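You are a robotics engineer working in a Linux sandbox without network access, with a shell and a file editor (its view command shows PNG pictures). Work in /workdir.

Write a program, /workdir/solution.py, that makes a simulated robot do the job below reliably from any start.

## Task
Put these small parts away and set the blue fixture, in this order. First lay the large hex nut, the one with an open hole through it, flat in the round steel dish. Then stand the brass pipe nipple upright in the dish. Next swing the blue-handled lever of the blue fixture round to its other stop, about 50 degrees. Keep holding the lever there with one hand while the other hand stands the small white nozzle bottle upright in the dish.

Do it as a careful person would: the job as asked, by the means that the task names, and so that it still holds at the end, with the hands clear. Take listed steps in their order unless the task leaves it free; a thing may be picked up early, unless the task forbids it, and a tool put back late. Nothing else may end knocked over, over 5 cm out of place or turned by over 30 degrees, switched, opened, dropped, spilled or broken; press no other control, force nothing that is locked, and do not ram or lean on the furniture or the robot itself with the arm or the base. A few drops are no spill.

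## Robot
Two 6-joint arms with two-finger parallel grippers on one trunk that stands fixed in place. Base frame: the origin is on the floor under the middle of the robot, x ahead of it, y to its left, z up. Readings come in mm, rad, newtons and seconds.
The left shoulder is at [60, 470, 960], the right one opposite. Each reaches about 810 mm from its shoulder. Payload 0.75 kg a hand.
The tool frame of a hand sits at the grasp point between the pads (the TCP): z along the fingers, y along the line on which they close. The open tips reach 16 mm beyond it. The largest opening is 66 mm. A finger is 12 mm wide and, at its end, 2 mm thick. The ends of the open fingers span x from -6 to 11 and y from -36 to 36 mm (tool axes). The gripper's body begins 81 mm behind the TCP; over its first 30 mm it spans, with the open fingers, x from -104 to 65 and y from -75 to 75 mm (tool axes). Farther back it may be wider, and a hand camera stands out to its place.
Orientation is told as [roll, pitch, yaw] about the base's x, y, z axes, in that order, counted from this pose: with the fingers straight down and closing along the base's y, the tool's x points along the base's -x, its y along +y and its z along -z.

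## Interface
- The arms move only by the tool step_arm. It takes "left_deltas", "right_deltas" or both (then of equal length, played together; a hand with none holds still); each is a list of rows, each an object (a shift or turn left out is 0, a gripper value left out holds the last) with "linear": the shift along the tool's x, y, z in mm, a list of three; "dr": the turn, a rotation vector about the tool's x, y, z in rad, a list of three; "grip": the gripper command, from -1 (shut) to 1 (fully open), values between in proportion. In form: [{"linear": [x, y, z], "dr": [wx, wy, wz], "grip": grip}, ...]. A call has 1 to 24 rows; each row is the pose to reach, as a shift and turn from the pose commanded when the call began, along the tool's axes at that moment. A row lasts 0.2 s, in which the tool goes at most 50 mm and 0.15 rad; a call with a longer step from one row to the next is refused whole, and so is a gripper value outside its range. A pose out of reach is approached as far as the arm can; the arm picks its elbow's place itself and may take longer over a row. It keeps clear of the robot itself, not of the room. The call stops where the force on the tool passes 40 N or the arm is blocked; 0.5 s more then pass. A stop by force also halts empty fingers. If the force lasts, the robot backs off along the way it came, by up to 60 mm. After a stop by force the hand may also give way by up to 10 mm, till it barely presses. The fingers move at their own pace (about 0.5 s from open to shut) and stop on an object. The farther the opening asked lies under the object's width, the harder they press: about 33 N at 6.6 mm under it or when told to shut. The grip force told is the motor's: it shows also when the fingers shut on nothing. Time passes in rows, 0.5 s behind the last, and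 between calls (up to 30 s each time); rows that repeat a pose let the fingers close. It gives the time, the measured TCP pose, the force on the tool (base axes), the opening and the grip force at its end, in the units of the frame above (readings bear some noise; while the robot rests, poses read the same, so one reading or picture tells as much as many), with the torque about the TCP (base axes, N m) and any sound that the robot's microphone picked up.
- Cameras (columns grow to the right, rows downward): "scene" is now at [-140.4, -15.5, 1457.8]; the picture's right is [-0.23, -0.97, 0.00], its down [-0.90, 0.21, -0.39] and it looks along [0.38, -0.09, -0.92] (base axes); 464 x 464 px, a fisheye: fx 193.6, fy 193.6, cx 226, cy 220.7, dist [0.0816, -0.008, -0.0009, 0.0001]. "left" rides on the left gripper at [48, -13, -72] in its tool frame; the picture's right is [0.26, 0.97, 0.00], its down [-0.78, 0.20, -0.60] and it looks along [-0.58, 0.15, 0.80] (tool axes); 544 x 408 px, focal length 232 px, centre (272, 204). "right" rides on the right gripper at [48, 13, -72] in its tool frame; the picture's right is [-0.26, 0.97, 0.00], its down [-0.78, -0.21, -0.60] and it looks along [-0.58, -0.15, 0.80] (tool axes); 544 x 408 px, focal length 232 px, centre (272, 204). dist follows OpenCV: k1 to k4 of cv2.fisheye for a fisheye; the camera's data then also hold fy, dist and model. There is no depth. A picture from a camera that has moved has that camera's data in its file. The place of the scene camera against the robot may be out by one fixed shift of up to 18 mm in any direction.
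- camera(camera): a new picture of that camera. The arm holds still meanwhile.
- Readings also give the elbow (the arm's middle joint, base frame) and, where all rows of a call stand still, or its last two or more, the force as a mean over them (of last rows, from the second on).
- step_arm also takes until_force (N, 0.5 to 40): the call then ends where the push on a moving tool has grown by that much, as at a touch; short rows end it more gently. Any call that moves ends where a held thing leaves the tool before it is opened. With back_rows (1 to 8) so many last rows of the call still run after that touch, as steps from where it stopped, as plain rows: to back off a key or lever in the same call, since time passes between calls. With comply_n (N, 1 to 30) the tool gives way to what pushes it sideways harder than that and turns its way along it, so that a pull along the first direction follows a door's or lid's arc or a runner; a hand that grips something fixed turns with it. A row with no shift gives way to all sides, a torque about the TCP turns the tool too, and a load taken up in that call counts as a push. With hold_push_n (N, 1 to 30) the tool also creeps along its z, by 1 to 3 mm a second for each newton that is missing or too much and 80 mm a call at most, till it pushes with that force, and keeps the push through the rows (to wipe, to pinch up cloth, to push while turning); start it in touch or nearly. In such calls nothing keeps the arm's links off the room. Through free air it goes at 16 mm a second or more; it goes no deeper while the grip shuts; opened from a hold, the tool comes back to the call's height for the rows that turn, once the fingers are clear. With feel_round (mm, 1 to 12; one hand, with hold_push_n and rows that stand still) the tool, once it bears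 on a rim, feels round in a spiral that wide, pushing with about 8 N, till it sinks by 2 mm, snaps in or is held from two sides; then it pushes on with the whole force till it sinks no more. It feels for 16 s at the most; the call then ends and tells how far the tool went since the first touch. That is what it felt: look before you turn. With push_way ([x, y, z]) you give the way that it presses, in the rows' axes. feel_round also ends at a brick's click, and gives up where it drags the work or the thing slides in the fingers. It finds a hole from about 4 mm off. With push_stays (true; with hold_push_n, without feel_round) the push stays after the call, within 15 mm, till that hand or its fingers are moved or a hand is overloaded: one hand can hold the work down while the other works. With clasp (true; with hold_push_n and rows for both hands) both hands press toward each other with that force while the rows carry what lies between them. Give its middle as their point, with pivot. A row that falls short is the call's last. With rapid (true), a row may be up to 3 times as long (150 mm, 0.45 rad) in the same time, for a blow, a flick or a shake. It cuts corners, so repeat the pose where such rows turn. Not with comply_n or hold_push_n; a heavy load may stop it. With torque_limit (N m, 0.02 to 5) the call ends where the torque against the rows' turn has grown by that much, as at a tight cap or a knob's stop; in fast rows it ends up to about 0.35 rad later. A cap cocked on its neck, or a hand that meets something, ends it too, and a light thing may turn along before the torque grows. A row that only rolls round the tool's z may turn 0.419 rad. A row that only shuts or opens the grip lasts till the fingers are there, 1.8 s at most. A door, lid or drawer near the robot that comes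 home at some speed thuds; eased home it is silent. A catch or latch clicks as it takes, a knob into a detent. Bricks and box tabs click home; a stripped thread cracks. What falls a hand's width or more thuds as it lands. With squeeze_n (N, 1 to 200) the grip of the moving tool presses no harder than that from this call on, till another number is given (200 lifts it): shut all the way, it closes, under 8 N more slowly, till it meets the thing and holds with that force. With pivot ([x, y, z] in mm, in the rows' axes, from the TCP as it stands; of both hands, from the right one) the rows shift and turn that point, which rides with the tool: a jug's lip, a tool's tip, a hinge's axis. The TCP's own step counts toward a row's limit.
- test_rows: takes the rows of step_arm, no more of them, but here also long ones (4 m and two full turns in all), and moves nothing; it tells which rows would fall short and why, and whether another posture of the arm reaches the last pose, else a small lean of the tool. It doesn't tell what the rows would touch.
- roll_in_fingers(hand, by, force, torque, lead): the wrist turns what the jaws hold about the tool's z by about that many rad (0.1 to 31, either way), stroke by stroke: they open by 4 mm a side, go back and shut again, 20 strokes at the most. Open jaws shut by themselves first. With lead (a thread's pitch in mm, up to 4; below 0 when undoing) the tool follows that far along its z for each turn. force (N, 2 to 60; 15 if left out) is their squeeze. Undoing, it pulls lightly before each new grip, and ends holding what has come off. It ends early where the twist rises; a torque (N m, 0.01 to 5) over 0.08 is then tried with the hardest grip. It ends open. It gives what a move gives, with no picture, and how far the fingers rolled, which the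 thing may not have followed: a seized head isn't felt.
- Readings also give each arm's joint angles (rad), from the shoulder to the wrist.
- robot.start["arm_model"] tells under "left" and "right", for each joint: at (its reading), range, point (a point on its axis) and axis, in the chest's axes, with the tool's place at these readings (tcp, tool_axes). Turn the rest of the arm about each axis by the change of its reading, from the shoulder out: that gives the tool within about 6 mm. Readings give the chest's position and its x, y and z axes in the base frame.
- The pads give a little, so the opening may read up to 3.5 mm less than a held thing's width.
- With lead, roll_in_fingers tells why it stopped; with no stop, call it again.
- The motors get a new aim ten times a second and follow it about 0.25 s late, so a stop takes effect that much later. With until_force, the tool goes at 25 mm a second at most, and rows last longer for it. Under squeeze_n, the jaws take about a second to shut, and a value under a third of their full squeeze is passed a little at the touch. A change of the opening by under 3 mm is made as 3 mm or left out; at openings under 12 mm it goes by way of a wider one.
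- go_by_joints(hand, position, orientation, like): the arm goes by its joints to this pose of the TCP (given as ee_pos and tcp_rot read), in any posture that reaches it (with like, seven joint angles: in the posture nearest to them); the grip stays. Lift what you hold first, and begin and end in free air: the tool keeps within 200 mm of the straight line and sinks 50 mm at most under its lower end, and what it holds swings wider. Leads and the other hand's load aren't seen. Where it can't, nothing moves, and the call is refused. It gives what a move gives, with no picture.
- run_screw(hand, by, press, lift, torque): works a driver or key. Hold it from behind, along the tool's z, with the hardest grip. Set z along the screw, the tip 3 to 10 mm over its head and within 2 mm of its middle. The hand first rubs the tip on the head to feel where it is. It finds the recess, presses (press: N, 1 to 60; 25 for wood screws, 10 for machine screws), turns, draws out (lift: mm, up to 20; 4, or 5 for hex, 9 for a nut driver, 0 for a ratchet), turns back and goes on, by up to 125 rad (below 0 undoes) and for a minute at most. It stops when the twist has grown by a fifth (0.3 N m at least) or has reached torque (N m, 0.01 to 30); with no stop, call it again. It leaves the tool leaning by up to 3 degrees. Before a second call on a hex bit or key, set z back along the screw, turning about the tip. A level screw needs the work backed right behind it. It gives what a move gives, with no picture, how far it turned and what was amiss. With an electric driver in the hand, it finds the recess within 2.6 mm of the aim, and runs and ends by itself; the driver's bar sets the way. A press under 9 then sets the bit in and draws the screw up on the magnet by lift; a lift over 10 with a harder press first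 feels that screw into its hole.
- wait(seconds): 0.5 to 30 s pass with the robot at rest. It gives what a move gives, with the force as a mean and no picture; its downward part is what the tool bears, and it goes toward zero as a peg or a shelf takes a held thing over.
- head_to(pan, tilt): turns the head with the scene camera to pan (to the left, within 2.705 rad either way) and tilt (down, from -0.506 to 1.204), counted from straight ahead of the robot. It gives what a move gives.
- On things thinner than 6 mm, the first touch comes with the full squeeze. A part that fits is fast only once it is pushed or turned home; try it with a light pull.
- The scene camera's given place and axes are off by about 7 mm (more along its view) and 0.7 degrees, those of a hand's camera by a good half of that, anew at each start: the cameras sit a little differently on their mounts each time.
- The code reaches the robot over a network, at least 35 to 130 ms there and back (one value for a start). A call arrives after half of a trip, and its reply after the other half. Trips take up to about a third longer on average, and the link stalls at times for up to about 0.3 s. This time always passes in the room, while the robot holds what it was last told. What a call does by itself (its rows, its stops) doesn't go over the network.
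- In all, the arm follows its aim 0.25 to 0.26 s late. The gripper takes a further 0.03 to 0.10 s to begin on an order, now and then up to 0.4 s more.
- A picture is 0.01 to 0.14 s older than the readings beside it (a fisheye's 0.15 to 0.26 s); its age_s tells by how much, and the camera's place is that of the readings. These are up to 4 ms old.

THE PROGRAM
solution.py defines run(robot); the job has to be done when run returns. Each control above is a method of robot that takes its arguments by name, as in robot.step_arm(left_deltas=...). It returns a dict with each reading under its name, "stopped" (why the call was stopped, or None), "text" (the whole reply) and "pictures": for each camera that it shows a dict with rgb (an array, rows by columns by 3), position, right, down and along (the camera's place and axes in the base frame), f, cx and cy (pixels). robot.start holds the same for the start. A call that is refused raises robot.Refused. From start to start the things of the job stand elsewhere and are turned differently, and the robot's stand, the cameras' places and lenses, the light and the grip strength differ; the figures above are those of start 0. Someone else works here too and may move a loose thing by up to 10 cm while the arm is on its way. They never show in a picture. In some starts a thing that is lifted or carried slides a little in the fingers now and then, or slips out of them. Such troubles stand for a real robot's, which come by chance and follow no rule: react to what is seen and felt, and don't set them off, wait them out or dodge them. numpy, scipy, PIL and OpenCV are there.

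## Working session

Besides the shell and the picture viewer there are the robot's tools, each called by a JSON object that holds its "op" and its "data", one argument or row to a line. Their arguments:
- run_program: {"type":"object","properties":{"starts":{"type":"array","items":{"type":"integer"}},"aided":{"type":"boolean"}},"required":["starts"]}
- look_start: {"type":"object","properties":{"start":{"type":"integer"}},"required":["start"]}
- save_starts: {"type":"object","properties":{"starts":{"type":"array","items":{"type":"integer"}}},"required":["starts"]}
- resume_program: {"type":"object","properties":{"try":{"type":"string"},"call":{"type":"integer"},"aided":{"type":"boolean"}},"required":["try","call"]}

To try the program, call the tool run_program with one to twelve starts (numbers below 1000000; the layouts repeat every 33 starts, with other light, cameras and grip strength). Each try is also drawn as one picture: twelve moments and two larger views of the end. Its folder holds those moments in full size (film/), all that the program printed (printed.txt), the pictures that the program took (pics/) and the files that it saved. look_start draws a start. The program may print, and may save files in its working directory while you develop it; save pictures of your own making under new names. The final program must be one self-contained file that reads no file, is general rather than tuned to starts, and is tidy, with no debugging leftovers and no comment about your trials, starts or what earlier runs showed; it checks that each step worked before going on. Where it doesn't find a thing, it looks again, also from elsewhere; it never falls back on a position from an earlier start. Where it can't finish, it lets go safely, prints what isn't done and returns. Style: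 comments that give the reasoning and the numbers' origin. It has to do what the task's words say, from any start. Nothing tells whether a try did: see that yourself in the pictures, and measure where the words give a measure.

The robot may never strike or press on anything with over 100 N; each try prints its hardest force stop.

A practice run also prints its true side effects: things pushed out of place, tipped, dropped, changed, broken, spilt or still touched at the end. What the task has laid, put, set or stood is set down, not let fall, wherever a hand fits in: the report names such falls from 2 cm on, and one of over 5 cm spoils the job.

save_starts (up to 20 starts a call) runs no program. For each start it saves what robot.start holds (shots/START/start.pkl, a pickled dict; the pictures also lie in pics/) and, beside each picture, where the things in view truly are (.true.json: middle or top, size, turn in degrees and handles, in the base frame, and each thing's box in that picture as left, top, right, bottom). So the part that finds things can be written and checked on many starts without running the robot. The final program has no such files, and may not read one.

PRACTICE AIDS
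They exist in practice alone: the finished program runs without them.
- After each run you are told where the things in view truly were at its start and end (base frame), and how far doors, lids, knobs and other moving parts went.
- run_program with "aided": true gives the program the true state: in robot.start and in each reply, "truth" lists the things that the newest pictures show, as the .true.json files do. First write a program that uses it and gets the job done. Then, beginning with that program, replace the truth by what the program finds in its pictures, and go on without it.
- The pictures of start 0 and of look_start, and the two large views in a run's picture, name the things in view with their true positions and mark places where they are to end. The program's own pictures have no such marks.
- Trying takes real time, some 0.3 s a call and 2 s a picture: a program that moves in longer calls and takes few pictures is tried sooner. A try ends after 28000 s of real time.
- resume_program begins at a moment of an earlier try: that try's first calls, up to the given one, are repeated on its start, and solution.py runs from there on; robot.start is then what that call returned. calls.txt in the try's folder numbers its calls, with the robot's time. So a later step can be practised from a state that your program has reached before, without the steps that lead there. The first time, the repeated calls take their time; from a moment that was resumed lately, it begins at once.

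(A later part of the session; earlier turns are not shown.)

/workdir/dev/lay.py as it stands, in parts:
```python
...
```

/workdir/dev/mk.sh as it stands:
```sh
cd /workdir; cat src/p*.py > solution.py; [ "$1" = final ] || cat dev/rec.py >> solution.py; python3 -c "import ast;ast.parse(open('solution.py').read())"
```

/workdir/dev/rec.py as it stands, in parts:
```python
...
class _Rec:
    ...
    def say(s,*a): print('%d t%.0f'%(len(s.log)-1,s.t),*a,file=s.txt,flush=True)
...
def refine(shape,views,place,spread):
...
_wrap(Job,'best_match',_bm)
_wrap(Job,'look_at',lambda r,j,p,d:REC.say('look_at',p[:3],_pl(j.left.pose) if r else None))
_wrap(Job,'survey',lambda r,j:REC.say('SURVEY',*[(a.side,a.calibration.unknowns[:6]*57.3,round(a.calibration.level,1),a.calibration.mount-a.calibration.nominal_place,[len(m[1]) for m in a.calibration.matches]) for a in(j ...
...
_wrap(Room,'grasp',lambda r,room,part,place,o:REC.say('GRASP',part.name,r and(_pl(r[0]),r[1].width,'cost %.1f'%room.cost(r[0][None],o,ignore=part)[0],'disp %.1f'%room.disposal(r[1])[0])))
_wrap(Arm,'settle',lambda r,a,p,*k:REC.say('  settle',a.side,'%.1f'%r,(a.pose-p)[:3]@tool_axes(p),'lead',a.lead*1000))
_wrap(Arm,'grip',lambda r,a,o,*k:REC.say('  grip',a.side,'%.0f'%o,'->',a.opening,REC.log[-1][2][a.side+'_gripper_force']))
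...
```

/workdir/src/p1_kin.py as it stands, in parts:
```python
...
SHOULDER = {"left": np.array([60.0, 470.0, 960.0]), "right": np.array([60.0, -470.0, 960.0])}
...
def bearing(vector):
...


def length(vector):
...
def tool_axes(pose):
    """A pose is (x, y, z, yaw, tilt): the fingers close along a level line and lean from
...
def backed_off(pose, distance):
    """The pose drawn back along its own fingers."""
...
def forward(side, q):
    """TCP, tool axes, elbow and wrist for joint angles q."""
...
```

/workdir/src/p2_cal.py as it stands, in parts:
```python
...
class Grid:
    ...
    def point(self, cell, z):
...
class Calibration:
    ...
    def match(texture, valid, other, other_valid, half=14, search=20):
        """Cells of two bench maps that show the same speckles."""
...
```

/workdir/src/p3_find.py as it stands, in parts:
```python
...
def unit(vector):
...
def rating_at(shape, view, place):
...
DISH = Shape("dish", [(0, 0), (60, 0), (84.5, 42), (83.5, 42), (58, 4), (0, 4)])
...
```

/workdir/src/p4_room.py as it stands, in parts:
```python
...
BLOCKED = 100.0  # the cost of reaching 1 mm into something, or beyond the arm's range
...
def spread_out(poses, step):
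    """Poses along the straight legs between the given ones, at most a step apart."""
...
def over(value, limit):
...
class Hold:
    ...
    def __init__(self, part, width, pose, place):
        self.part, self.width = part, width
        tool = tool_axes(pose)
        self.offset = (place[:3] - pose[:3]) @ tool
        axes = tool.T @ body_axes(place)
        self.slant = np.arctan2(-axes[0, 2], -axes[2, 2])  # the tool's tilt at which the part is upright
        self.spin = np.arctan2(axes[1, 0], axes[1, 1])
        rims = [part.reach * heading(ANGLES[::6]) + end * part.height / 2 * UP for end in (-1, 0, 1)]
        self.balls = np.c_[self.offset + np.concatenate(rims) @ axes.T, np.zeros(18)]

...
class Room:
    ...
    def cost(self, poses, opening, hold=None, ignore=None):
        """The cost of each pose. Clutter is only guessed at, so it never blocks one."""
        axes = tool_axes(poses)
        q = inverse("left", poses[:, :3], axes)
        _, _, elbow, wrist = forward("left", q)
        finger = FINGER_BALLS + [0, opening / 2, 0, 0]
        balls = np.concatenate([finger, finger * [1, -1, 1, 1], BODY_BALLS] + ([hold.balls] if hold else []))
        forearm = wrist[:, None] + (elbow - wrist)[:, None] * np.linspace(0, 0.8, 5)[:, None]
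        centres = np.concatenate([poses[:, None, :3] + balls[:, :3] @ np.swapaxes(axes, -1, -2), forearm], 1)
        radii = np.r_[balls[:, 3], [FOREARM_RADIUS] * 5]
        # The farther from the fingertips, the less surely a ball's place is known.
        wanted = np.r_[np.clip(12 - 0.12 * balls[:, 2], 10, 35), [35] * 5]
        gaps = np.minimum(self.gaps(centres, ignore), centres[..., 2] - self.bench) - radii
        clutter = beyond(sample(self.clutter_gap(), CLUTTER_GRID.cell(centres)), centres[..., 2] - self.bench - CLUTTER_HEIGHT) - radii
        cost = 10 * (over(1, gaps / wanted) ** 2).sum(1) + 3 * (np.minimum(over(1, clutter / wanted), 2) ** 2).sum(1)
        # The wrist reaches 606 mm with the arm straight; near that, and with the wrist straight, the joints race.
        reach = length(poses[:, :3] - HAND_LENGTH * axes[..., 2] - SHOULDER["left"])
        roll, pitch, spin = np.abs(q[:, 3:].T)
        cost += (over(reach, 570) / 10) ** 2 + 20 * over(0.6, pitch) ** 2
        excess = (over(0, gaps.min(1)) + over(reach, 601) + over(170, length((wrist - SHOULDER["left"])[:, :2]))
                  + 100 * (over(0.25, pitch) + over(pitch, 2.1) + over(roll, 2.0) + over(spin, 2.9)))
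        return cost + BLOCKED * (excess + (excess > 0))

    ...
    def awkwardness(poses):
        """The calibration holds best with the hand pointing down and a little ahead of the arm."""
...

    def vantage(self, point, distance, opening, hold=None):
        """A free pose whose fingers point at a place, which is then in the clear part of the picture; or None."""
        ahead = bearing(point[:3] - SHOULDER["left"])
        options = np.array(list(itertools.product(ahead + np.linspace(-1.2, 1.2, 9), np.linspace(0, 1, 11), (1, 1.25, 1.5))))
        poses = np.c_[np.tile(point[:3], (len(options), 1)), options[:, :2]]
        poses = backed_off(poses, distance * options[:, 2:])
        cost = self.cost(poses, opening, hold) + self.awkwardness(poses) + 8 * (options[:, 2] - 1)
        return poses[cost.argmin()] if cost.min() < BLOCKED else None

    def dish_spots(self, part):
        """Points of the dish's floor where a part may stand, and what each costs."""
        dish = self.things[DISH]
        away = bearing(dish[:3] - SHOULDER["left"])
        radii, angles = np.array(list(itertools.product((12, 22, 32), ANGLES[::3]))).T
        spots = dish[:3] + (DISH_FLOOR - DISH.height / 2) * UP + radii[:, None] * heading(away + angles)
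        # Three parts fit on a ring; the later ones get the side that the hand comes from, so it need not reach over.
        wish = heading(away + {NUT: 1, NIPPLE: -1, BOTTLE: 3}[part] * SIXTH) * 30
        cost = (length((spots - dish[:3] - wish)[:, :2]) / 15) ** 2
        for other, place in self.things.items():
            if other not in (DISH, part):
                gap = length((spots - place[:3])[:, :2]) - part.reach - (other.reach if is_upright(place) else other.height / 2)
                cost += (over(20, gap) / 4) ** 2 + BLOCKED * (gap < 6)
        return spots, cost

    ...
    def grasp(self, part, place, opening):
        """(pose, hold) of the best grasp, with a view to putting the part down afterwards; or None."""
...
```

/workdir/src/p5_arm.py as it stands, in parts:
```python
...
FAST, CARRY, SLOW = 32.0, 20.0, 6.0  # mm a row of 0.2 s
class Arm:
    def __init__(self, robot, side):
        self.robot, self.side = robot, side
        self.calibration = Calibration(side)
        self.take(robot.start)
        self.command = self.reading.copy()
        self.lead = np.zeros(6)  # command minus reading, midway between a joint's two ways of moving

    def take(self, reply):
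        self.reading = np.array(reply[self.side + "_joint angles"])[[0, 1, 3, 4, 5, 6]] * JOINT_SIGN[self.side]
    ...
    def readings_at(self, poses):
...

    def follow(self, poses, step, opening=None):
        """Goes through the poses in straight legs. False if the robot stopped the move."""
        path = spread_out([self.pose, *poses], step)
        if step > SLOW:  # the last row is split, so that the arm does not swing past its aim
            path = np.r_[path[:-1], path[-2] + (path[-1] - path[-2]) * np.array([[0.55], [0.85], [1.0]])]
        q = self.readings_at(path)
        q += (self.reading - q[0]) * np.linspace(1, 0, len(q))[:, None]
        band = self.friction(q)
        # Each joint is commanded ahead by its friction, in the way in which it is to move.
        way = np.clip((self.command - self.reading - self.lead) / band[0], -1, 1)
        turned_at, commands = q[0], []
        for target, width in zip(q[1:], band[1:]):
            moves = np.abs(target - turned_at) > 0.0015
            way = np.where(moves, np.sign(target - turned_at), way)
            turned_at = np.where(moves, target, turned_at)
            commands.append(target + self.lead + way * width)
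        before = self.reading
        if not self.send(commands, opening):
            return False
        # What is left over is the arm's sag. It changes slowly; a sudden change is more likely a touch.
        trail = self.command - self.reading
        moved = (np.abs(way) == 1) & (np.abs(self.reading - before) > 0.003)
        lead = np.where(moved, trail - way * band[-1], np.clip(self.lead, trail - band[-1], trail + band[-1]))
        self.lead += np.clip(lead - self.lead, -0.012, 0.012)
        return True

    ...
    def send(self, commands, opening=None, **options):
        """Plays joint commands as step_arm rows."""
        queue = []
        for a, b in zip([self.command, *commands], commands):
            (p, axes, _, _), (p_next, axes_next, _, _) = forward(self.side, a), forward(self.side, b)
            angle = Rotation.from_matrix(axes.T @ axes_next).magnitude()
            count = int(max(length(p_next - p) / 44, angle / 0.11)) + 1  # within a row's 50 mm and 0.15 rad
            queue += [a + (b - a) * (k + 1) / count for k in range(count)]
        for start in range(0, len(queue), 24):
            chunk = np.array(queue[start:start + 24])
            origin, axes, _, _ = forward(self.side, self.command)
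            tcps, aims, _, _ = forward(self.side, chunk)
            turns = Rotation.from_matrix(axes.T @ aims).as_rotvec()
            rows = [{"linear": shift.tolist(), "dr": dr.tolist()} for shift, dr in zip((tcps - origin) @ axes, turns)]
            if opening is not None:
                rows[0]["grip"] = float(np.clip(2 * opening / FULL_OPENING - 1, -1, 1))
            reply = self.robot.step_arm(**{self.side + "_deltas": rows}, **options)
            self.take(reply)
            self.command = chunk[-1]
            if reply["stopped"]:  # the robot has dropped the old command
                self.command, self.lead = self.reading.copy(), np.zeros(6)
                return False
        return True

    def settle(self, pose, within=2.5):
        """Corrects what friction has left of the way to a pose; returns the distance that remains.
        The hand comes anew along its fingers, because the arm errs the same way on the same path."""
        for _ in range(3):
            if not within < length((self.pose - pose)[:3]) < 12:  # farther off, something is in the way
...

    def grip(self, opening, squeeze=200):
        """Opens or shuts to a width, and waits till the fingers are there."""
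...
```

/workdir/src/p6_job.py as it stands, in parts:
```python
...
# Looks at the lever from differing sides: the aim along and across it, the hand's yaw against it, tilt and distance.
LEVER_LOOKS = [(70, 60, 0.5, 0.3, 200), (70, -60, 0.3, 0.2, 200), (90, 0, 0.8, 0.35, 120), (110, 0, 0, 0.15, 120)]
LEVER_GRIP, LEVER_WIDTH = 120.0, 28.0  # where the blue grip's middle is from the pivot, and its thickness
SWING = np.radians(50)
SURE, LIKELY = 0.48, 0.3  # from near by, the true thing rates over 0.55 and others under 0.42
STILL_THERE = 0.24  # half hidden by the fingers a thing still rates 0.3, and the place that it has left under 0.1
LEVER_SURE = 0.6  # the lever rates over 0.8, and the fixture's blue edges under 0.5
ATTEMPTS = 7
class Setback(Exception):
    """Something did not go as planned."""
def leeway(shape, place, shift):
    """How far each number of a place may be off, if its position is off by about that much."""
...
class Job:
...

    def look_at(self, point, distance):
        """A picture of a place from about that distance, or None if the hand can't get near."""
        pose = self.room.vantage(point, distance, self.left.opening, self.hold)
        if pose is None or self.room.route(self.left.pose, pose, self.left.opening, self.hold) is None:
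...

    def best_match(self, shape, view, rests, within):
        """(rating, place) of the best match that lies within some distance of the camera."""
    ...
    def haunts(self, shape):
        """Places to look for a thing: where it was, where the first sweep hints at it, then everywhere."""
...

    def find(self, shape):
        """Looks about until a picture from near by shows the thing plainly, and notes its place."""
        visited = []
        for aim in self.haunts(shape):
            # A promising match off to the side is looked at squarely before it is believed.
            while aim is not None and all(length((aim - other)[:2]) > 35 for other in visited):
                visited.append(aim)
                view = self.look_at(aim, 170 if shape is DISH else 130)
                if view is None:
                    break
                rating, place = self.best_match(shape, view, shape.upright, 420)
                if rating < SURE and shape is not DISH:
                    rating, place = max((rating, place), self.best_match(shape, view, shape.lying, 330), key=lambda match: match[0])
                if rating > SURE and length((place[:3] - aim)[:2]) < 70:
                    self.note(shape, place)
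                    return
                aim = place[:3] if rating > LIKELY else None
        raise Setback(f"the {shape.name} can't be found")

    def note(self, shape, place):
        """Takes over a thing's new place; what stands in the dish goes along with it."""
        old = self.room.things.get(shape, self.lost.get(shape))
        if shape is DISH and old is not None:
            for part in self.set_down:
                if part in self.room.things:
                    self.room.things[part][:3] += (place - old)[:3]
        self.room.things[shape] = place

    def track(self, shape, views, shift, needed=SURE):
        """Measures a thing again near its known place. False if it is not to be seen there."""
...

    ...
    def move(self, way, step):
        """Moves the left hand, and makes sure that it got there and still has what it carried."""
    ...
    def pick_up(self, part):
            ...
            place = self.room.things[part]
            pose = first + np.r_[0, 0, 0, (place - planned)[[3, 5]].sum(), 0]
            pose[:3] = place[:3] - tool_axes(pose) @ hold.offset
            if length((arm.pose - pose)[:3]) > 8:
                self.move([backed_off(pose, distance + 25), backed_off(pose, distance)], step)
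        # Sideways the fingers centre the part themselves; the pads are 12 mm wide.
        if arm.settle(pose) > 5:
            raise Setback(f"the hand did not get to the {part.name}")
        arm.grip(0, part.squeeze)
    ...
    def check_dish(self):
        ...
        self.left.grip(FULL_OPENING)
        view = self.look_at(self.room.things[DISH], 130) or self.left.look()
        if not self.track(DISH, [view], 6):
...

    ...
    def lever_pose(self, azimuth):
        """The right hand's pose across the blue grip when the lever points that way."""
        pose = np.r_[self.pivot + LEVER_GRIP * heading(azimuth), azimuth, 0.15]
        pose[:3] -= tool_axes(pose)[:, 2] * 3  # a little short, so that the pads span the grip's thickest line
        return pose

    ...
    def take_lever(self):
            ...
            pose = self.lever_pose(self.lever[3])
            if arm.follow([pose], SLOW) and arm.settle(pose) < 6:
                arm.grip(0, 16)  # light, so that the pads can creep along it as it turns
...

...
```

```bash
cd /workdir && python3 - <<'E'
def sub(f,a,b):
    s=open(f).read(); assert s.count(a)==1,(f,a,s.count(a)); open(f,'w').write(s.replace(a,b))
def between(f,a,b,new):
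    s=open(f).read(); i=s.index(a); j=s.index(b,i); open(f,'w').write(s[:i]+new+s[j:])
f='src/p5_arm.py'
between(f,'    def follow(self','        q = self.readings_at(path)\n','''    def follow(self, poses, step, opening=None):
        """Goes through the poses in straight legs. False if the robot stopped the move."""
        for _ in range(5):
            path = spread_out([self.pose, *poses], step)
            if self.play(path, step, opening):
                return True
            # With the arm nearly straight, friction alone reads as 35 to 40 N, so such a stop means no touch.
            if "force" not in self.stopped or length(forward(self.side, self.reading)[3] - SHOULDER[self.side]) < 578:
                break
            distances = length((path - self.pose)[:, :3])
            poses = path[min(np.argmax(distances < distances.min() + 3) + 1, len(path) - 1):]
        return False

    def play(self, path, step, opening):
        if step > SLOW:  # the last row is split, so that the arm does not swing past its aim
            path = np.r_[path[:-1], path[-2] + (path[-1] - path[-2]) * np.array([[0.55], [0.85], [1.0]])]
''')
sub(f,'''            if reply["stopped"]:  # the robot has dropped the old command
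                self.command, self.lead = self.reading.copy(), np.zeros(6)
''','''            self.stopped = reply["stopped"]
            if self.stopped:  # the robot has dropped the old command
                self.command = self.reading.copy()
''')
sub(f,'''two ways of moving
''','''two ways of moving
        self.stopped = None  # why the last call was stopped
''')
between(f,'    def settle(self','    def grip(self','''    def miss(self, pose):
        """How far the hand is from a grasp. Sideways counts half, as the fingers centre the thing."""
        return length((self.pose - pose)[:3] @ tool_axes(pose) * [1, 0.5, 1])

    def settle(self, pose):
        """Corrects what friction has left of the way to a grasp; True if the pads (12 mm wide) will meet the thing.
        The hand comes anew along its fingers, because the arm errs the same way on the same path."""
        for tolerance in (3.0, 3.5, 4.0):
            if not tolerance < self.miss(pose) < 15:  # farther off, something is in the way
                break
            self.follow([backed_off(pose, 22), pose], SLOW)
        return self.miss(pose) < 5

''')
f='src/p4_room.py'
sub(f,"(over(reach, 570) / 10) ** 2","(over(reach, 562) / 8) ** 2")
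between(f,'    def vantage(','    def dish_spots','''    def vantage(self, point, distance, opening, hold=None, unlike=None):
        """A free pose whose fingers point at a place, which is then in the clear part of the picture; or None.
        If possible it looks from at least 30 degrees off the view `unlike`."""
        ahead = bearing(point[:3] - SHOULDER["left"])
        options = np.array(list(itertools.product(ahead + np.linspace(-1.2, 1.2, 9), np.linspace(0, 1, 11), (1, 1.25, 1.5))))
        poses = np.c_[np.tile(point[:3], (len(options), 1)), options[:, :2]]
        poses = backed_off(poses, distance * options[:, 2:])
        cost = self.cost(poses, opening, hold) + self.awkwardness(poses) + 8 * (options[:, 2] - 1)
        if unlike is not None:
            cost += BLOCKED / 3 * (tool_axes(poses)[..., 2] @ unit(point[:3] - unlike.tcp) > np.cos(np.pi / 6))
        return poses[cost.argmin()] if cost.min() < BLOCKED else None

''')
f='src/p6_job.py'
sub(f,"    def look_at(self, point, distance):","    def look_at(self, point, distance, unlike=None):")
sub(f,"self.room.vantage(point, distance, self.left.opening, self.hold)","self.room.vantage(point, distance, self.left.opening, self.hold, unlike)")
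between(f,'    def find(self, shape):','    def note(','''    def find(self, shape):
        """Looks about until the thing shows plainly from near by, or fairly well from two sides, and notes its place."""
        distance = 170 if shape is DISH else 125
        seen, doubted = [], []
        for aim in self.haunts(shape):
            if any(length((aim - other)[:2]) < 35 for other in seen):
                continue
            seen.append(aim)
            view = self.look_at(aim, distance)
            while view is not None:
                rating, place = self.best_match(shape, view, shape.upright, 420)
                if rating < SURE and shape is not DISH:
                    rating, place = max((rating, place), self.best_match(shape, view, shape.lying, 330), key=lambda match: match[0])
                if rating > SURE and length((place[:3] - aim)[:2]) < 70:
                    return self.note(shape, place)
                if rating < LIKELY or sum(length((place - other)[:2]) < 35 for other in doubted) > 1:
                    break
                doubted.append(place)
                aim, view = place[:3], self.look_at(place, distance, view)
                if view is not None:
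                    place = refine(shape, [view], place, leeway(shape, place, 4))
                    if rating_at(shape, view, place) > CONFIRMED:
                        return self.note(shape, place)
        raise Setback(f"the {shape.name} can't be found")

''')
between(f,'SURE, LIKELY =','LEVER_SURE','''# Ratings. From near by, a thing mostly rates over SURE, a look-alike never; but in a blurred picture both
# lie about 0.4. A look-alike then rates under CONFIRMED when the same place is seen from another side.
SURE, LIKELY, CONFIRMED = 0.55, 0.3, 0.35
STILL_THERE = 0.24  # half hidden by the fingers a thing still rates 0.3, and the place that it has left under 0.1
''')
sub(f,"def track(self, shape, views, shift, needed=SURE):","def track(self, shape, views, shift, needed=CONFIRMED):")
sub(f,'''            pose = first + np.r_[0, 0, 0, (place - planned)[[3, 5]].sum(), 0]
''','''            pose = first + np.r_[0, 0, 0, (place - planned)[3] + hold.by_flats * (place - planned)[5], 0]
''')
sub(f,'''        # Sideways the fingers centre the part themselves; the pads are 12 mm wide.
        if arm.settle(pose) > 5:
''','''        if not arm.settle(pose):
''')
sub(f,"arm.settle(pose) < 6:","arm.settle(pose):")
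sub(f,"azimuth, 0.15]","azimuth, 0.35]  # the tilt shortens the arm's reach")
sub(f,"[:, 2] * 3  # a little short, so that the pads span the grip's thickest line","[:, 2] * 6  # the pads still span the grip's thickest line, and the tips clear the bench")
sub(f,"[(70, 60, 0.5, 0.3, 200), (70, -60, 0.3, 0.2, 200),","[(70, 60, 0.5, 0.35, 190), (70, -60, 0.3, 0.2, 200),")
sub(f,"view = self.look_at(self.room.things[DISH], 130)","view = self.look_at(self.room.things[DISH], 120)")
f='src/p4_room.py'
sub(f,'''        self.part, self.width = part, width
''','''        self.part, self.width = part, width
        self.by_flats = min(part.grips, key=lambda grip: abs(grip[1] - width))[2]
''')
f='dev/rec.py'
sub(f,"lambda r,j,p,d:REC.say('look_at'","lambda r,j,p,*d:REC.say('look_at'")
sub(f,"a.side,'%.1f'%r,(a.pose-p)","a.side,r,(a.pose-p)")
E
sh dev/mk.sh; grep -E "SETBACK|HOVER|GRASP|track dish|match dish" runs/013_start17/trace.txt | cut -c1-140 | head -50; grep -E "dish" runs/013_start15/trace.txt | cut -c1-140 | head -20
```

```text
28 t48   match dish upright 0.77 [414.0 371.5 902.4 | 0 0 0] true [419.0, 373.0, 901.0] y-1.0 t0 
30 t56 GRASP nut ('[721.4 364.6 904.2 | 12 34]', 32, 'cost 5.5', 'disp 9.2')
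35 t63 SETBACK the nut is not where it was
40 t71 GRASP nut ('[749.8 316.5 900.2 | 154 -40]', 32, 'cost 6.7', 'disp 12.4')
56 t114   track dish 0.43/0.43 [415.7 371.8 901.2 | 0 0 0] d [ 1.7  0.3 -1.2] true [419.0, 373.0, 901.0] y-1.0 t0 
58 t117   track dish 0.38/0.38 [416.0 371.3 901.5 | 0 0 0] d [ 0.3 -0.5  0.3] true [419.0, 373.0, 901.0] y-1.0 t0 
58 t117 HOVER [420.9 374.9 905.5 | -74 -38] cost 2.4
67 t133   track dish 0.75/0.75 [414.1 371.4 901.4 | 0 0 0] d [-1.9  0.1 -0. ] true [419.0, 373.0, 901.0] y-1.0 t0 
71 t147 GRASP nipple ('[801.8 429.3 927.3 | -4 54]', 20, 'cost 2.9', 'disp 9.5')
84 t170   track dish 0.49/0.49 [415.7 369.7 902.5 | 0 0 0] d [ 1.6 -1.7  1. ] true [419.0, 373.0, 901.0] y-1.0 t0 
86 t173   track dish 0.47/0.47 [416.5 369.0 902.6 | 0 0 0] d [ 0.8 -0.8  0.2] true [419.0, 373.0, 901.0] y-1.0 t0 
86 t173 HOVER [403.6 336.9 933.0 | 9 56] cost 2.1
95 t188   track dish 0.71/0.71 [414.1 371.4 901.4 | 0 0 0] d [-2.4  2.4 -1.2] true [419.0, 373.0, 901.0] y-1.0 t0 
117 t228 GRASP bottle ('[332.6 -97.9 1006.3 | -68 32]', 28, 'cost 0.0', 'disp 103.7')
132 t257 HOVER [467.9 629.1 922.8 | 6 33] cost 0.3
141 t271   track dish 0.74/0.74 [414.4 371.6 901.2 | 0 0 0] d [ 0.3  0.2 -0.2] true [419.0, 373.0, 901.0] y-1.0 t0 
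145 t278 GRASP bottle ('[468.4 629.4 921.9 | 68 23]', 28, 'cost 0.0', 'disp 101.4')
160 t308 HOVER [409.7 179.8 921.2 | -40 23] cost 0.0
169 t321   track dish 0.72/0.72 [414.7 371.4 901.5 | 0 0 0] d [ 0.3 -0.2  0.3] true [419.0, 373.0, 901.0] y-1.0 t0 
175 t330 GRASP bottle ('[411.4 180.6 921.2 | -37 9]', 28, 'cost 0.0', 'disp 38.2')
187 t350   track dish 0.43/0.43 [414.4 370.7 901.4 | 0 0 0] d [-0.3 -0.6 -0.1] true [419.0, 373.0, 901.0] y-1.0 t0 
189 t352   track dish 0.47/0.47 [415.2 371.1 900.5 | 0 0 0] d [ 0.8  0.4 -0.9] true [419.0, 373.0, 901.0] y-1.0 t0 
189 t352 HOVER [437.7 347.7 923.1 | 12 8] cost 0.1
198 t365   track dish 0.69/0.69 [414.6 371.5 900.9 | 0 0 0] d [-0.6  0.4  0.4] true [419.0, 373.0, 901.0] y-1.0 t0 
28 t46   match dish upright 0.73 [435.1 261.5 900.5 | 0 0 0] true [441.0, 264.0, 901.0] y118.0 t0 
42 t70   track dish 0.14/0.14 [447.3 270.3 901.9 | 0 0 0] d [12.2  8.8  1.4] true [538.0, 261.0, 901.0] y118.0 t0 
44 t73   match dish upright 0.43 [530.1 257.1 900.8 | 0 0 0] true [538.0, 261.0, 901.0] y118.0 t0 
46 t76   match dish upright 0.42 [532.3 257.7 899.8 | 0 0 0] true [538.0, 261.0, 901.0] y118.0 t0 
48 t79   match dish upright 0.35 [531.6 256.9 899.8 | 0 0 0] true [538.0, 261.0, 901.0] y118.0 t0 
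50 t83   match dish upright 0.58 [531.6 256.9 899.8 | 0 0 0] true [538.0, 261.0, 901.0] y118.0 t0 
52 t86   match dish upright 0.39 [532.4 257.4 898.6 | 0 0 0] true [538.0, 261.0, 901.0] y118.0 t0 
54 t91   match dish upright 0.21 [482.1 552.2 898.8 | 0 0 0] true [538.0, 261.0, 901.0] y118.0 t0 
56 t95   match dish upright 0.19 [533.4 372.1 899.6 | 0 0 0] true [538.0, 261.0, 901.0] y118.0 t0 
59 t104   match dish upright 0.33 [594.5 -59.4 899.2 | 0 0 0] true [538.0, 261.0, 901.0] y118.0 t0 
61 t108   match dish upright 0.34 [790.1 145.0 899.1 | 0 0 0] true [538.0, 261.0, 901.0] y118.0 t0 
63 t112   match dish upright 0.19 [835.1 277.6 899.5 | 0 0 0] true [538.0, 261.0, 901.0] y118.0 t0 
66 t119   match dish upright 0.31 [602.1 -47.5 899.8 | 0 0 0] true [538.0, 261.0, 901.0] y118.0 t0 
68 t122   match dish upright 0.30 [612.5 65.1 899.4 | 0 0 0] true [538.0, 261.0, 901.0] y118.0 t0 
70 t126   match dish upright 0.46 [533.1 256.0 898.7 | 0 0 0] true [538.0, 261.0, 901.0] y118.0 t0 
72 t129   match dish upright 0.21 [557.3 466.5 899.0 | 0 0 0] true [538.0, 261.0, 901.0] y118.0 t0 
74 t133   match dish upright 0.19 [332.7 611.0 899.5 | 0 0 0] true [538.0, 261.0, 901.0] y118.0 t0 
76 t137   match dish upright 0.21 [425.2 602.5 899.1 | 0 0 0] true [538.0, 261.0, 901.0] y118.0 t0 
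78 t141   match dish upright 0.19 [605.4 420.3 899.7 | 0 0 0] true [538.0, 261.0, 901.0] y118.0 t0 
80 t144   match dish upright 0.63 [531.8 257.2 900.0 | 0 0 0] true [538.0, 261.0, 901.0] y118.0 t0 
```

```bash
cd /workdir && sed -i 's|cost = (length((spots - dish\[:3\] - wish)\[:, :2\]) / 15) \*\* 2|cost = (length((spots - dish[:3] - wish)[:, :2]) / (15 if part is BOTTLE else 8)) ** 2|; s/itertools.product((12, 22, 32), ANGLES\[::3\])/itertools.product((12, 22, 30, 36), ANGLES[::3])/' src/p4_room.py && grep -n "wish" src/p4_room.py && python3 dev/d2.py 1 3 7 8 12 13 16 19 23 28 30 31 && sh dev/mk.sh
```

```text
240:        wish = heading(away + {NUT: 1, NIPPLE: -1, BOTTLE: 3}[part] * SIXTH) * 30
241:        cost = (length((spots - dish[:3] - wish)[:, :2]) / (15 if part is BOTTLE else 8)) ** 2
1 nut -6/17 w32 c6 d5 h55 | nip -21/29 w20 c0 d1 h80 | bot -68/57 w28 c2 d17 h105 5s
3 nut -28/23 w32 c10 d5 h55 | nip -16/29 w20 c0 d1 h55 | bot -68/57 w28 c2 d17 h188 5s
7 nut -32/-3 w32 c5 d5 h55 | nip -6/40 w20 c0 d2 h80 | bot -68/57 w28 c2 d17 h98 6s
8 nut -33/0 w32 c5 d5 h55 | nip 9/46 w20 c0 d2 h145 | bot -68/57 w28 c2 d17 h188 5s
12 nut -35/40 w32 c10 d15 h80 | nip 36/57 w20 c23 d6 h78 | bot -68/54 w28 c5 d12 h168 5s
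13 nut -33/14 w32 c6 d5 h55 | nip -4/54 w20 c3 d8 h205 | bot -60/26 w28 c0 d4 h127 5s
16 nut 3/34 w32 c7 d8 h66 | nip 18/43 w20 c0 d1 h59 | bot -68/54 w28 c5 d12 h168 4s
19 nut 8/37 w32 c11 d11 h55 | nip -4/34 w20 c0 d1 h80 | bot -68/46 w28 c0 d4 h141 4s
23 nut -5/11 w32 c6 d5 h55 | nip -11/29 w20 c0 d1 h55 | bot -60/40 w28 c0 d2 h100 4s
28 nut 31/26 w32 c9 d6 h55 | nip 18/49 w20 c2 d3 h55 | bot -68/57 w28 c2 d17 h98 4s
30 nut 11/20 w32 c6 d5 h67 | nip -5/43 w20 c0 d2 h103 | bot -68/34 w28 c0 d1 h101 4s
31 nut -38/-6 w32 c5 d5 h55 | nip 7/63 w20 c11 d11 h55 | bot -68/46 w28 c0 d5 h99 5s
```

{"op": "run_program", "data": {
  "starts": [45,64,23,7,19,27,30,11],
  "aided": true
}}

```text
start 45: the program ran to its end; ended at 235 s after 142 calls; force stops 0; side effects: none; picture: runs/014_start45/film.png
truly, at the start (base frame, mm): steel sorting dish middle [473.0, 253.0, 901.0], turned 99.0 degrees; brass pipe nipple middle [774.0, 453.0, 903.0], turned -76.0 degrees; blue holding fixture swing arm middle [527.0, -458.0, 896.0], turned to 0.0 degrees (shut 0.0, open 50.0); thread lock bottle middle [340.0, -200.0, 1002.0], turned 90.0 degrees; impact driver middle [604.0, 501.0, 1031.0], turned -22.0 degrees; gearbox housing middle [577.0, 917.0, 1226.0], turned 90.0 degrees; battery pack middle [613.0, 497.0, 901.0], turned -22.0 degrees; impact driver socket middle [681.0, 470.0, 1105.0], turned to 0.0 degrees (shut 0.0, open 360.0); hammer middle [565.0, -20.0, 896.0], turned 94.0 degrees
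truly, at the end (base frame, mm): heavy hex nut middle [503.0, 270.0, 892.0], turned -112.0 degrees; steel sorting dish middle [473.0, 253.0, 901.0], turned 99.0 degrees; brass pipe nipple middle [476.0, 223.0, 907.0], turned -124.0 degrees; blue holding fixture swing arm middle [553.0, -397.0, 896.0], turned to 50.0 degrees (shut 0.0, open 50.0); thread lock bottle middle [455.0, 265.0, 921.0], turned 53.0 degrees; hammer middle [565.0, -20.0, 896.0], turned 94.0 degrees; impact driver middle [604.0, 501.0, 1031.0], turned -22.0 degrees; battery pack middle [613.0, 497.0, 901.0], turned -22.0 degrees; small combination spanner middle [820.0, -99.0, 899.0], turned 110.0 degrees
truly, parts that move: blue holding fixture swing arm turns from 0 (shut) to 50 (open) degrees: 0 at the start, 0 to 50 on the way, 50 at the end; impact driver socket turns from 0 (shut) to 360 (open) degrees: 0 at the start, 0 to 0 on the way, 0 at the end; impact driver trigger slides from 0 (shut) to 6 (open) mm: -0 at the start, -0 to -0 on the way, -0 at the end; impact driver battery catch turns from 0 (shut) to 12 (open) degrees: -0 at the start, -0 to -0 on the way, -0 at the end
SETBACK 61 the nipple is not where it was
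The nut, the nipple and the bottle are in the dish, and the lever is at its other stop.
cpu 37 calls 143 t 235.4

start 64: the program ran to its end; ended at 230 s after 132 calls; force stops 6, the hardest at 40 N; side effects: none; picture: runs/014_start64/film.png
truly, at the start (base frame, mm): heavy hex nut middle [475.0, 366.0, 888.0], turned -158.0 degrees; steel sorting dish middle [371.0, 206.0, 901.0], turned 87.0 degrees; brass pipe nipple middle [819.0, 389.0, 903.0], turned 172.0 degrees; blue holding fixture swing arm middle [527.0, -408.0, 896.0], turned to 0.0 degrees (shut 0.0, open 50.0); thread lock bottle middle [340.0, -150.0, 1002.0], turned 90.0 degrees; hammer middle [565.0, 30.0, 896.0], turned 94.0 degrees
truly, at the end (base frame, mm): heavy hex nut middle [401.0, 218.0, 892.0], turned 157.0 degrees; steel sorting dish middle [371.0, 206.0, 901.0], turned 87.0 degrees; brass pipe nipple middle [365.0, 177.0, 907.0], turned -134.0 degrees; blue holding fixture swing arm middle [553.0, -347.0, 896.0], turned to 50.0 degrees (shut 0.0, open 50.0); thread lock bottle middle [348.0, 225.0, 921.0], turned 86.0 degrees; hammer middle [565.0, 30.0, 896.0], turned 94.0 degrees; pipe plug middle [654.0, 441.0, 894.0], turned -10.0 degrees; impact driver middle [604.0, 551.0, 1031.0], turned -22.0 degrees; small combination spanner middle [820.0, -49.0, 899.0], turned 110.0 degrees; battery pack middle [613.0, 547.0, 901.0], turned -22.0 degrees
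truly, parts that move: blue holding fixture swing arm turns from 0 (shut) to 50 (open) degrees: 0 at the start, 0 to 50 on the way, 50 at the end; impact driver trigger slides from 0 (shut) to 6 (open) mm: -0 at the start, -0 to -0 on the way, -0 at the end; impact driver socket turns from 0 (shut) to 360 (open) degrees: 0 at the start, 0 to 0 on the way, 0 at the end; impact driver battery catch turns from 0 (shut) to 12 (open) degrees: -0 at the start, -0 to -0 on the way, -0 at the end
STOP 64 stopped in row 4 (left hand): the force on the tool passed its limit a
STOP 65 stopped in row 3 (left hand): the force on the tool passed its limit a
STOP 66 stopped in row 2 (left hand): the force on the tool passed its limit a
STOP 67 stopped in row 3 (left hand): the force on the tool passed its limit a
STOP 68 stopped in row 3 (left hand): the force on the tool passed its limit a
SETBACK 68 the left arm was stopped
STOP 70 stopped in row 3 (left hand): the force on the tool passed its limit a
The nut, the nipple and the bottle are in the dish, and the lever is at its other stop.
cpu 33 calls 133 t 229.5

start 23: the program ran to its end; ended at 271 s after 150 calls; force stops 1, the hardest at 40 N; side effects: none; picture: runs/014_start23/film.png
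truly, at the start (base frame, mm): heavy hex nut middle [620.0, 423.0, 888.0], turned 175.0 degrees; steel sorting dish middle [455.0, 208.0, 901.0], turned -91.0 degrees; brass pipe nipple middle [691.0, 347.0, 903.0], turned 4.0 degrees; blue holding fixture swing arm middle [577.0, -358.0, 896.0], turned to 0.0 degrees (shut 0.0, open 50.0); thread lock bottle middle [390.0, -100.0, 1002.0], turned 90.0 degrees; hammer middle [615.0, 80.0, 896.0], turned 94.0 degrees
truly, at the end (base frame, mm): heavy hex nut middle [488.0, 225.0, 892.0], turned 180.0 degrees; steel sorting dish middle [455.0, 208.0, 901.0], turned -91.0 degrees; brass pipe nipple middle [453.0, 187.0, 907.0], turned 85.0 degrees; blue holding fixture swing arm middle [603.0, -303.0, 896.0], turned to 46.1 degrees (shut 0.0, open 50.0); thread lock bottle middle [444.0, 235.0, 921.0], turned 89.0 degrees; hammer middle [615.0, 80.0, 896.0], turned 94.0 degrees; pipe plug middle [704.0, 491.0, 894.0], turned -10.0 degrees; small combination spanner middle [870.0, 1.0, 899.0], turned 110.0 degrees; impact driver middle [654.0, 601.0, 1031.0], turned -22.0 degrees; build record pad middle [920.0, 0.0, 888.0], turned 98.0 degrees
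truly, parts that move: blue holding fixture swing arm turns from 0 (shut) to 50 (open) degrees: 0 at the start, 0 to 50 on the way, 46.1 at the end; impact driver socket turns from 0 (shut) to 360 (open) degrees: 0 at the start, 0 to 0 on the way, 0 at the end; impact driver trigger slides from 0 (shut) to 6 (open) mm: -0 at the start, -0 to -0 on the way, -0 at the end; impact driver battery catch turns from 0 (shut) to 12 (open) degrees: -0 at the start, -0 to -0 on the way, -0 at the end
STOP 67 stopped in row 6 (left hand): the held thing left the tool; the comman
SETBACK 67 the nipple slipped out of the fingers
STOP 148 stopped in row 5 (right hand): the force on the tool passed its limit 
The nut, the nipple and the bottle are in the dish, and the lever is at its other stop.
cpu 46 calls 151 t 270.8

start 7: the program ran to its end; ended at 221 s after 129 calls; force stops 0; side effects: none; picture: runs/014_start7/film.png
truly, at the start (base frame, mm): heavy hex nut middle [525.0, 343.0, 888.0], turned -152.0 degrees; steel sorting dish middle [359.0, 91.0, 901.0], turned -170.0 degrees; brass pipe nipple middle [726.0, 346.0, 903.0], turned -73.0 degrees; blue holding fixture swing arm middle [527.0, -458.0, 896.0], turned to 0.0 degrees (shut 0.0, open 50.0); thread lock bottle middle [340.0, -200.0, 1002.0], turned 90.0 degrees; impact driver middle [604.0, 501.0, 1031.0], turned -22.0 degrees; battery pack middle [613.0, 497.0, 901.0], turned -22.0 degrees; impact driver socket middle [681.0, 470.0, 1105.0], turned to 0.0 degrees (shut 0.0, open 360.0); gearbox housing middle [577.0, 917.0, 1226.0], turned 90.0 degrees
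truly, at the end (base frame, mm): heavy hex nut middle [386.0, 100.0, 892.0], turned -134.0 degrees; steel sorting dish middle [357.0, 97.0, 901.0], turned -167.0 degrees; brass pipe nipple middle [348.0, 66.0, 907.0], turned -89.0 degrees; blue holding fixture swing arm middle [553.0, -397.0, 896.0], turned to 50.0 degrees (shut 0.0, open 50.0); thread lock bottle middle [337.0, 120.0, 921.0], turned 37.0 degrees; hammer middle [565.0, -20.0, 896.0], turned 94.0 degrees; small combination spanner middle [820.0, -99.0, 899.0], turned 110.0 degrees; build record pad middle [870.0, -100.0, 888.0], turned 98.0 degrees
truly, parts that move: blue holding fixture swing arm turns from 0 (shut) to 50 (open) degrees: 0 at the start, 0 to 50 on the way, 50 at the end; impact driver socket turns from 0 (shut) to 360 (open) degrees: 0 at the start, 0 to 0 on the way, 0 at the end; impact driver trigger slides from 0 (shut) to 6 (open) mm: -0 at the start, -0 to -0 on the way, -0 at the end; impact driver battery catch turns from 0 (shut) to 12 (open) degrees: -0 at the start, -0 to -0 on the way, -0 at the end
The nut, the nipple and the bottle are in the dish, and the lever is at its other stop.
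cpu 33 calls 130 t 220.5

start 19: the program ran to its end; ended at 260 s after 147 calls; force stops 0; side effects: none; picture: runs/014_start19/film.png
truly, at the start (base frame, mm): heavy hex nut middle [725.0, 334.0, 888.0], turned -52.0 degrees; steel sorting dish middle [368.0, 111.0, 901.0], turned 1.0 degrees; brass pipe nipple middle [712.0, 400.0, 903.0], turned -94.0 degrees; blue holding fixture swing arm middle [528.0, -408.0, 896.0], turned to 0.0 degrees (shut 0.0, open 50.0); thread lock bottle middle [340.0, -150.0, 1002.0], turned 90.0 degrees; impact driver middle [604.0, 551.0, 1031.0], turned -22.0 degrees; battery pack middle [613.0, 547.0, 901.0], turned -22.0 degrees; impact driver socket middle [681.0, 520.0, 1105.0], turned to 0.0 degrees (shut 0.0, open 360.0); gearbox housing middle [577.0, 967.0, 1226.0], turned 90.0 degrees
truly, at the end (base frame, mm): heavy hex nut middle [405.0, 117.0, 892.0], turned -60.0 degrees; steel sorting dish middle [368.0, 111.0, 901.0], turned 1.0 degrees; brass pipe nipple middle [359.0, 82.0, 907.0], turned -164.0 degrees; blue holding fixture swing arm middle [554.0, -347.0, 896.0], turned to 50.0 degrees (shut 0.0, open 50.0); thread lock bottle middle [353.0, 129.0, 921.0], turned 73.0 degrees; hammer middle [565.0, 30.0, 896.0], turned 94.0 degrees; small combination spanner middle [820.0, -49.0, 899.0], turned 110.0 degrees; build record pad middle [870.0, -50.0, 888.0], turned 98.0 degrees
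truly, parts that move: blue holding fixture swing arm turns from 0 (shut) to 50 (open) degrees: 0 at the start, 0 to 50 on the way, 50 at the end; impact driver socket turns from 0 (shut) to 360 (open) degrees: 0 at the start, 0 to 0 on the way, 0 at the end; impact driver trigger slides from 0 (shut) to 6 (open) mm: -0 at the start, -0 to -0 on the way, -0 at the end; impact driver battery catch turns from 0 (shut) to 12 (open) degrees: -0 at the start, -0 to -0 on the way, -0 at the end
The nut, the nipple and the bottle are in the dish, and the lever is at its other stop.
cpu 39 calls 148 t 259.4

start 27: the program ran to its end; ended at 216 s after 129 calls; force stops 0; side effects: none; picture: runs/014_start27/film.png
truly, at the start (base frame, mm): heavy hex nut middle [610.0, 473.0, 888.0], turned -159.0 degrees; steel sorting dish middle [373.0, 206.0, 901.0], turned -29.0 degrees; brass pipe nipple middle [711.0, 512.0, 903.0], turned 178.0 degrees; blue holding fixture swing arm middle [527.0, -308.0, 896.0], turned to 0.0 degrees (shut 0.0, open 50.0); thread lock bottle middle [340.0, -50.0, 1002.0], turned 90.0 degrees; impact driver middle [604.0, 651.0, 1031.0], turned -22.0 degrees; battery pack middle [613.0, 647.0, 901.0], turned -22.0 degrees; impact driver socket middle [681.0, 620.0, 1105.0], turned to 0.0 degrees (shut 0.0, open 360.0)
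truly, at the end (base frame, mm): heavy hex nut middle [405.0, 216.0, 892.0], turned 173.0 degrees; steel sorting dish middle [373.0, 206.0, 901.0], turned -29.0 degrees; brass pipe nipple middle [372.0, 176.0, 907.0], turned 100.0 degrees; blue holding fixture swing arm middle [553.0, -247.0, 896.0], turned to 50.0 degrees (shut 0.0, open 50.0); thread lock bottle middle [352.0, 226.0, 921.0], turned 109.0 degrees; hammer middle [565.0, 130.0, 896.0], turned 94.0 degrees; small combination spanner middle [820.0, 51.0, 899.0], turned 110.0 degrees
truly, parts that move: blue holding fixture swing arm turns from 0 (shut) to 50 (open) degrees: 0 at the start, 0 to 50 on the way, 50 at the end; impact driver socket turns from 0 (shut) to 360 (open) degrees: 0 at the start, 0 to 0 on the way, 0 at the end; impact driver trigger slides from 0 (shut) to 6 (open) mm: -0 at the start, -0 to -0 on the way, -0 at the end; impact driver battery catch turns from 0 (shut) to 12 (open) degrees: -0 at the start, -0 to -0 on the way, -0 at the end
The nut, the nipple and the bottle are in the dish, and the lever is at its other stop.
cpu 37 calls 130 t 216.1

start 30: the program ran to its end; ended at 244 s after 142 calls; force stops 0; side effects: none; picture: runs/014_start30/film.png
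truly, at the start (base frame, mm): heavy hex nut middle [654.0, 360.0, 888.0], turned -109.0 degrees; steel sorting dish middle [461.0, 371.0, 901.0], turned 0.0 degrees; brass pipe nipple middle [754.0, 431.0, 903.0], turned 168.0 degrees; blue holding fixture swing arm middle [527.0, -358.0, 896.0], turned to 0.0 degrees (shut 0.0, open 50.0); thread lock bottle middle [340.0, -100.0, 1002.0], turned 90.0 degrees; impact driver middle [604.0, 601.0, 1031.0], turned -22.0 degrees; battery pack middle [613.0, 597.0, 901.0], turned -22.0 degrees; hammer middle [565.0, 80.0, 896.0], turned 94.0 degrees
truly, at the end (base frame, mm): heavy hex nut middle [482.0, 393.0, 892.0], turned -100.0 degrees; steel sorting dish middle [461.0, 371.0, 901.0], turned 0.0 degrees; brass pipe nipple middle [472.0, 342.0, 907.0], turned -157.0 degrees; blue holding fixture swing arm middle [553.0, -297.0, 896.0], turned to 50.0 degrees (shut 0.0, open 50.0); thread lock bottle middle [433.0, 380.0, 921.0], turned 167.0 degrees; hammer middle [565.0, 80.0, 896.0], turned 94.0 degrees; pipe plug middle [654.0, 491.0, 894.0], turned -10.0 degrees; impact driver middle [604.0, 601.0, 1031.0], turned -22.0 degrees; impact driver trigger middle [634.0, 589.0, 1053.0], slid to -0.0 (shut 0.0, open 6.0); battery pack middle [613.0, 597.0, 901.0], turned -22.0 degrees; small combination spanner middle [820.0, 1.0, 899.0], turned 110.0 degrees
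truly, parts that move: blue holding fixture swing arm turns from 0 (shut) to 50 (open) degrees: 0 at the start, 0 to 50 on the way, 50 at the end; impact driver socket turns from 0 (shut) to 360 (open) degrees: 0 at the start, 0 to 0 on the way, 0 at the end; impact driver trigger slides from 0 (shut) to 6 (open) mm: -0 at the start, -0 to -0 on the way, -0 at the end; impact driver battery catch turns from 0 (shut) to 12 (open) degrees: -0 at the start, -0 to -0 on the way, -0 at the end
STOP 40 stopped in row 4 (left hand): the held thing left the tool; the comman
SETBACK 40 the nut slipped out of the fingers
The nut, the nipple and the bottle are in the dish, and the lever is at its other stop.
cpu 34 calls 143 t 244.0

start 11: the program ran to its end; ended at 214 s after 129 calls; force stops 0; side effects: none; picture: runs/014_start11/film.png
truly, at the start (base frame, mm): heavy hex nut middle [563.0, 384.0, 888.0], turned -125.0 degrees; steel sorting dish middle [365.0, 101.0, 901.0], turned -92.0 degrees; brass pipe nipple middle [741.0, 315.0, 903.0], turned -10.0 degrees; blue holding fixture swing arm middle [527.0, -408.0, 896.0], turned to 0.0 degrees (shut 0.0, open 50.0); thread lock bottle middle [340.0, -150.0, 1002.0], turned 90.0 degrees; hammer middle [565.0, 30.0, 896.0], turned 94.0 degrees
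truly, at the end (base frame, mm): heavy hex nut middle [396.0, 106.0, 892.0], turned -134.0 degrees; steel sorting dish middle [365.0, 101.0, 901.0], turned -92.0 degrees; brass pipe nipple middle [358.0, 72.0, 907.0], turned -24.0 degrees; blue holding fixture swing arm middle [553.0, -347.0, 896.0], turned to 50.0 degrees (shut 0.0, open 50.0); thread lock bottle middle [346.0, 125.0, 921.0], turned 79.0 degrees; hammer middle [565.0, 30.0, 896.0], turned 94.0 degrees; small combination spanner middle [820.0, -49.0, 899.0], turned 110.0 degrees
truly, parts that move: blue holding fixture swing arm turns from 0 (shut) to 50 (open) degrees: 0 at the start, 0 to 50 on the way, 50 at the end; impact driver trigger slides from 0 (shut) to 6 (open) mm: -0 at the start, -0 to -0 on the way, -0 at the end; impact driver socket turns from 0 (shut) to 360 (open) degrees: 0 at the start, 0 to 0 on the way, 0 at the end; impact driver battery catch turns from 0 (shut) to 12 (open) degrees: -0 at the start, -0 to -0 on the way, -0 at the end
The nut, the nipple and the bottle are in the dish, and the lever is at its other stop.
cpu 33 calls 130 t 214.2
```

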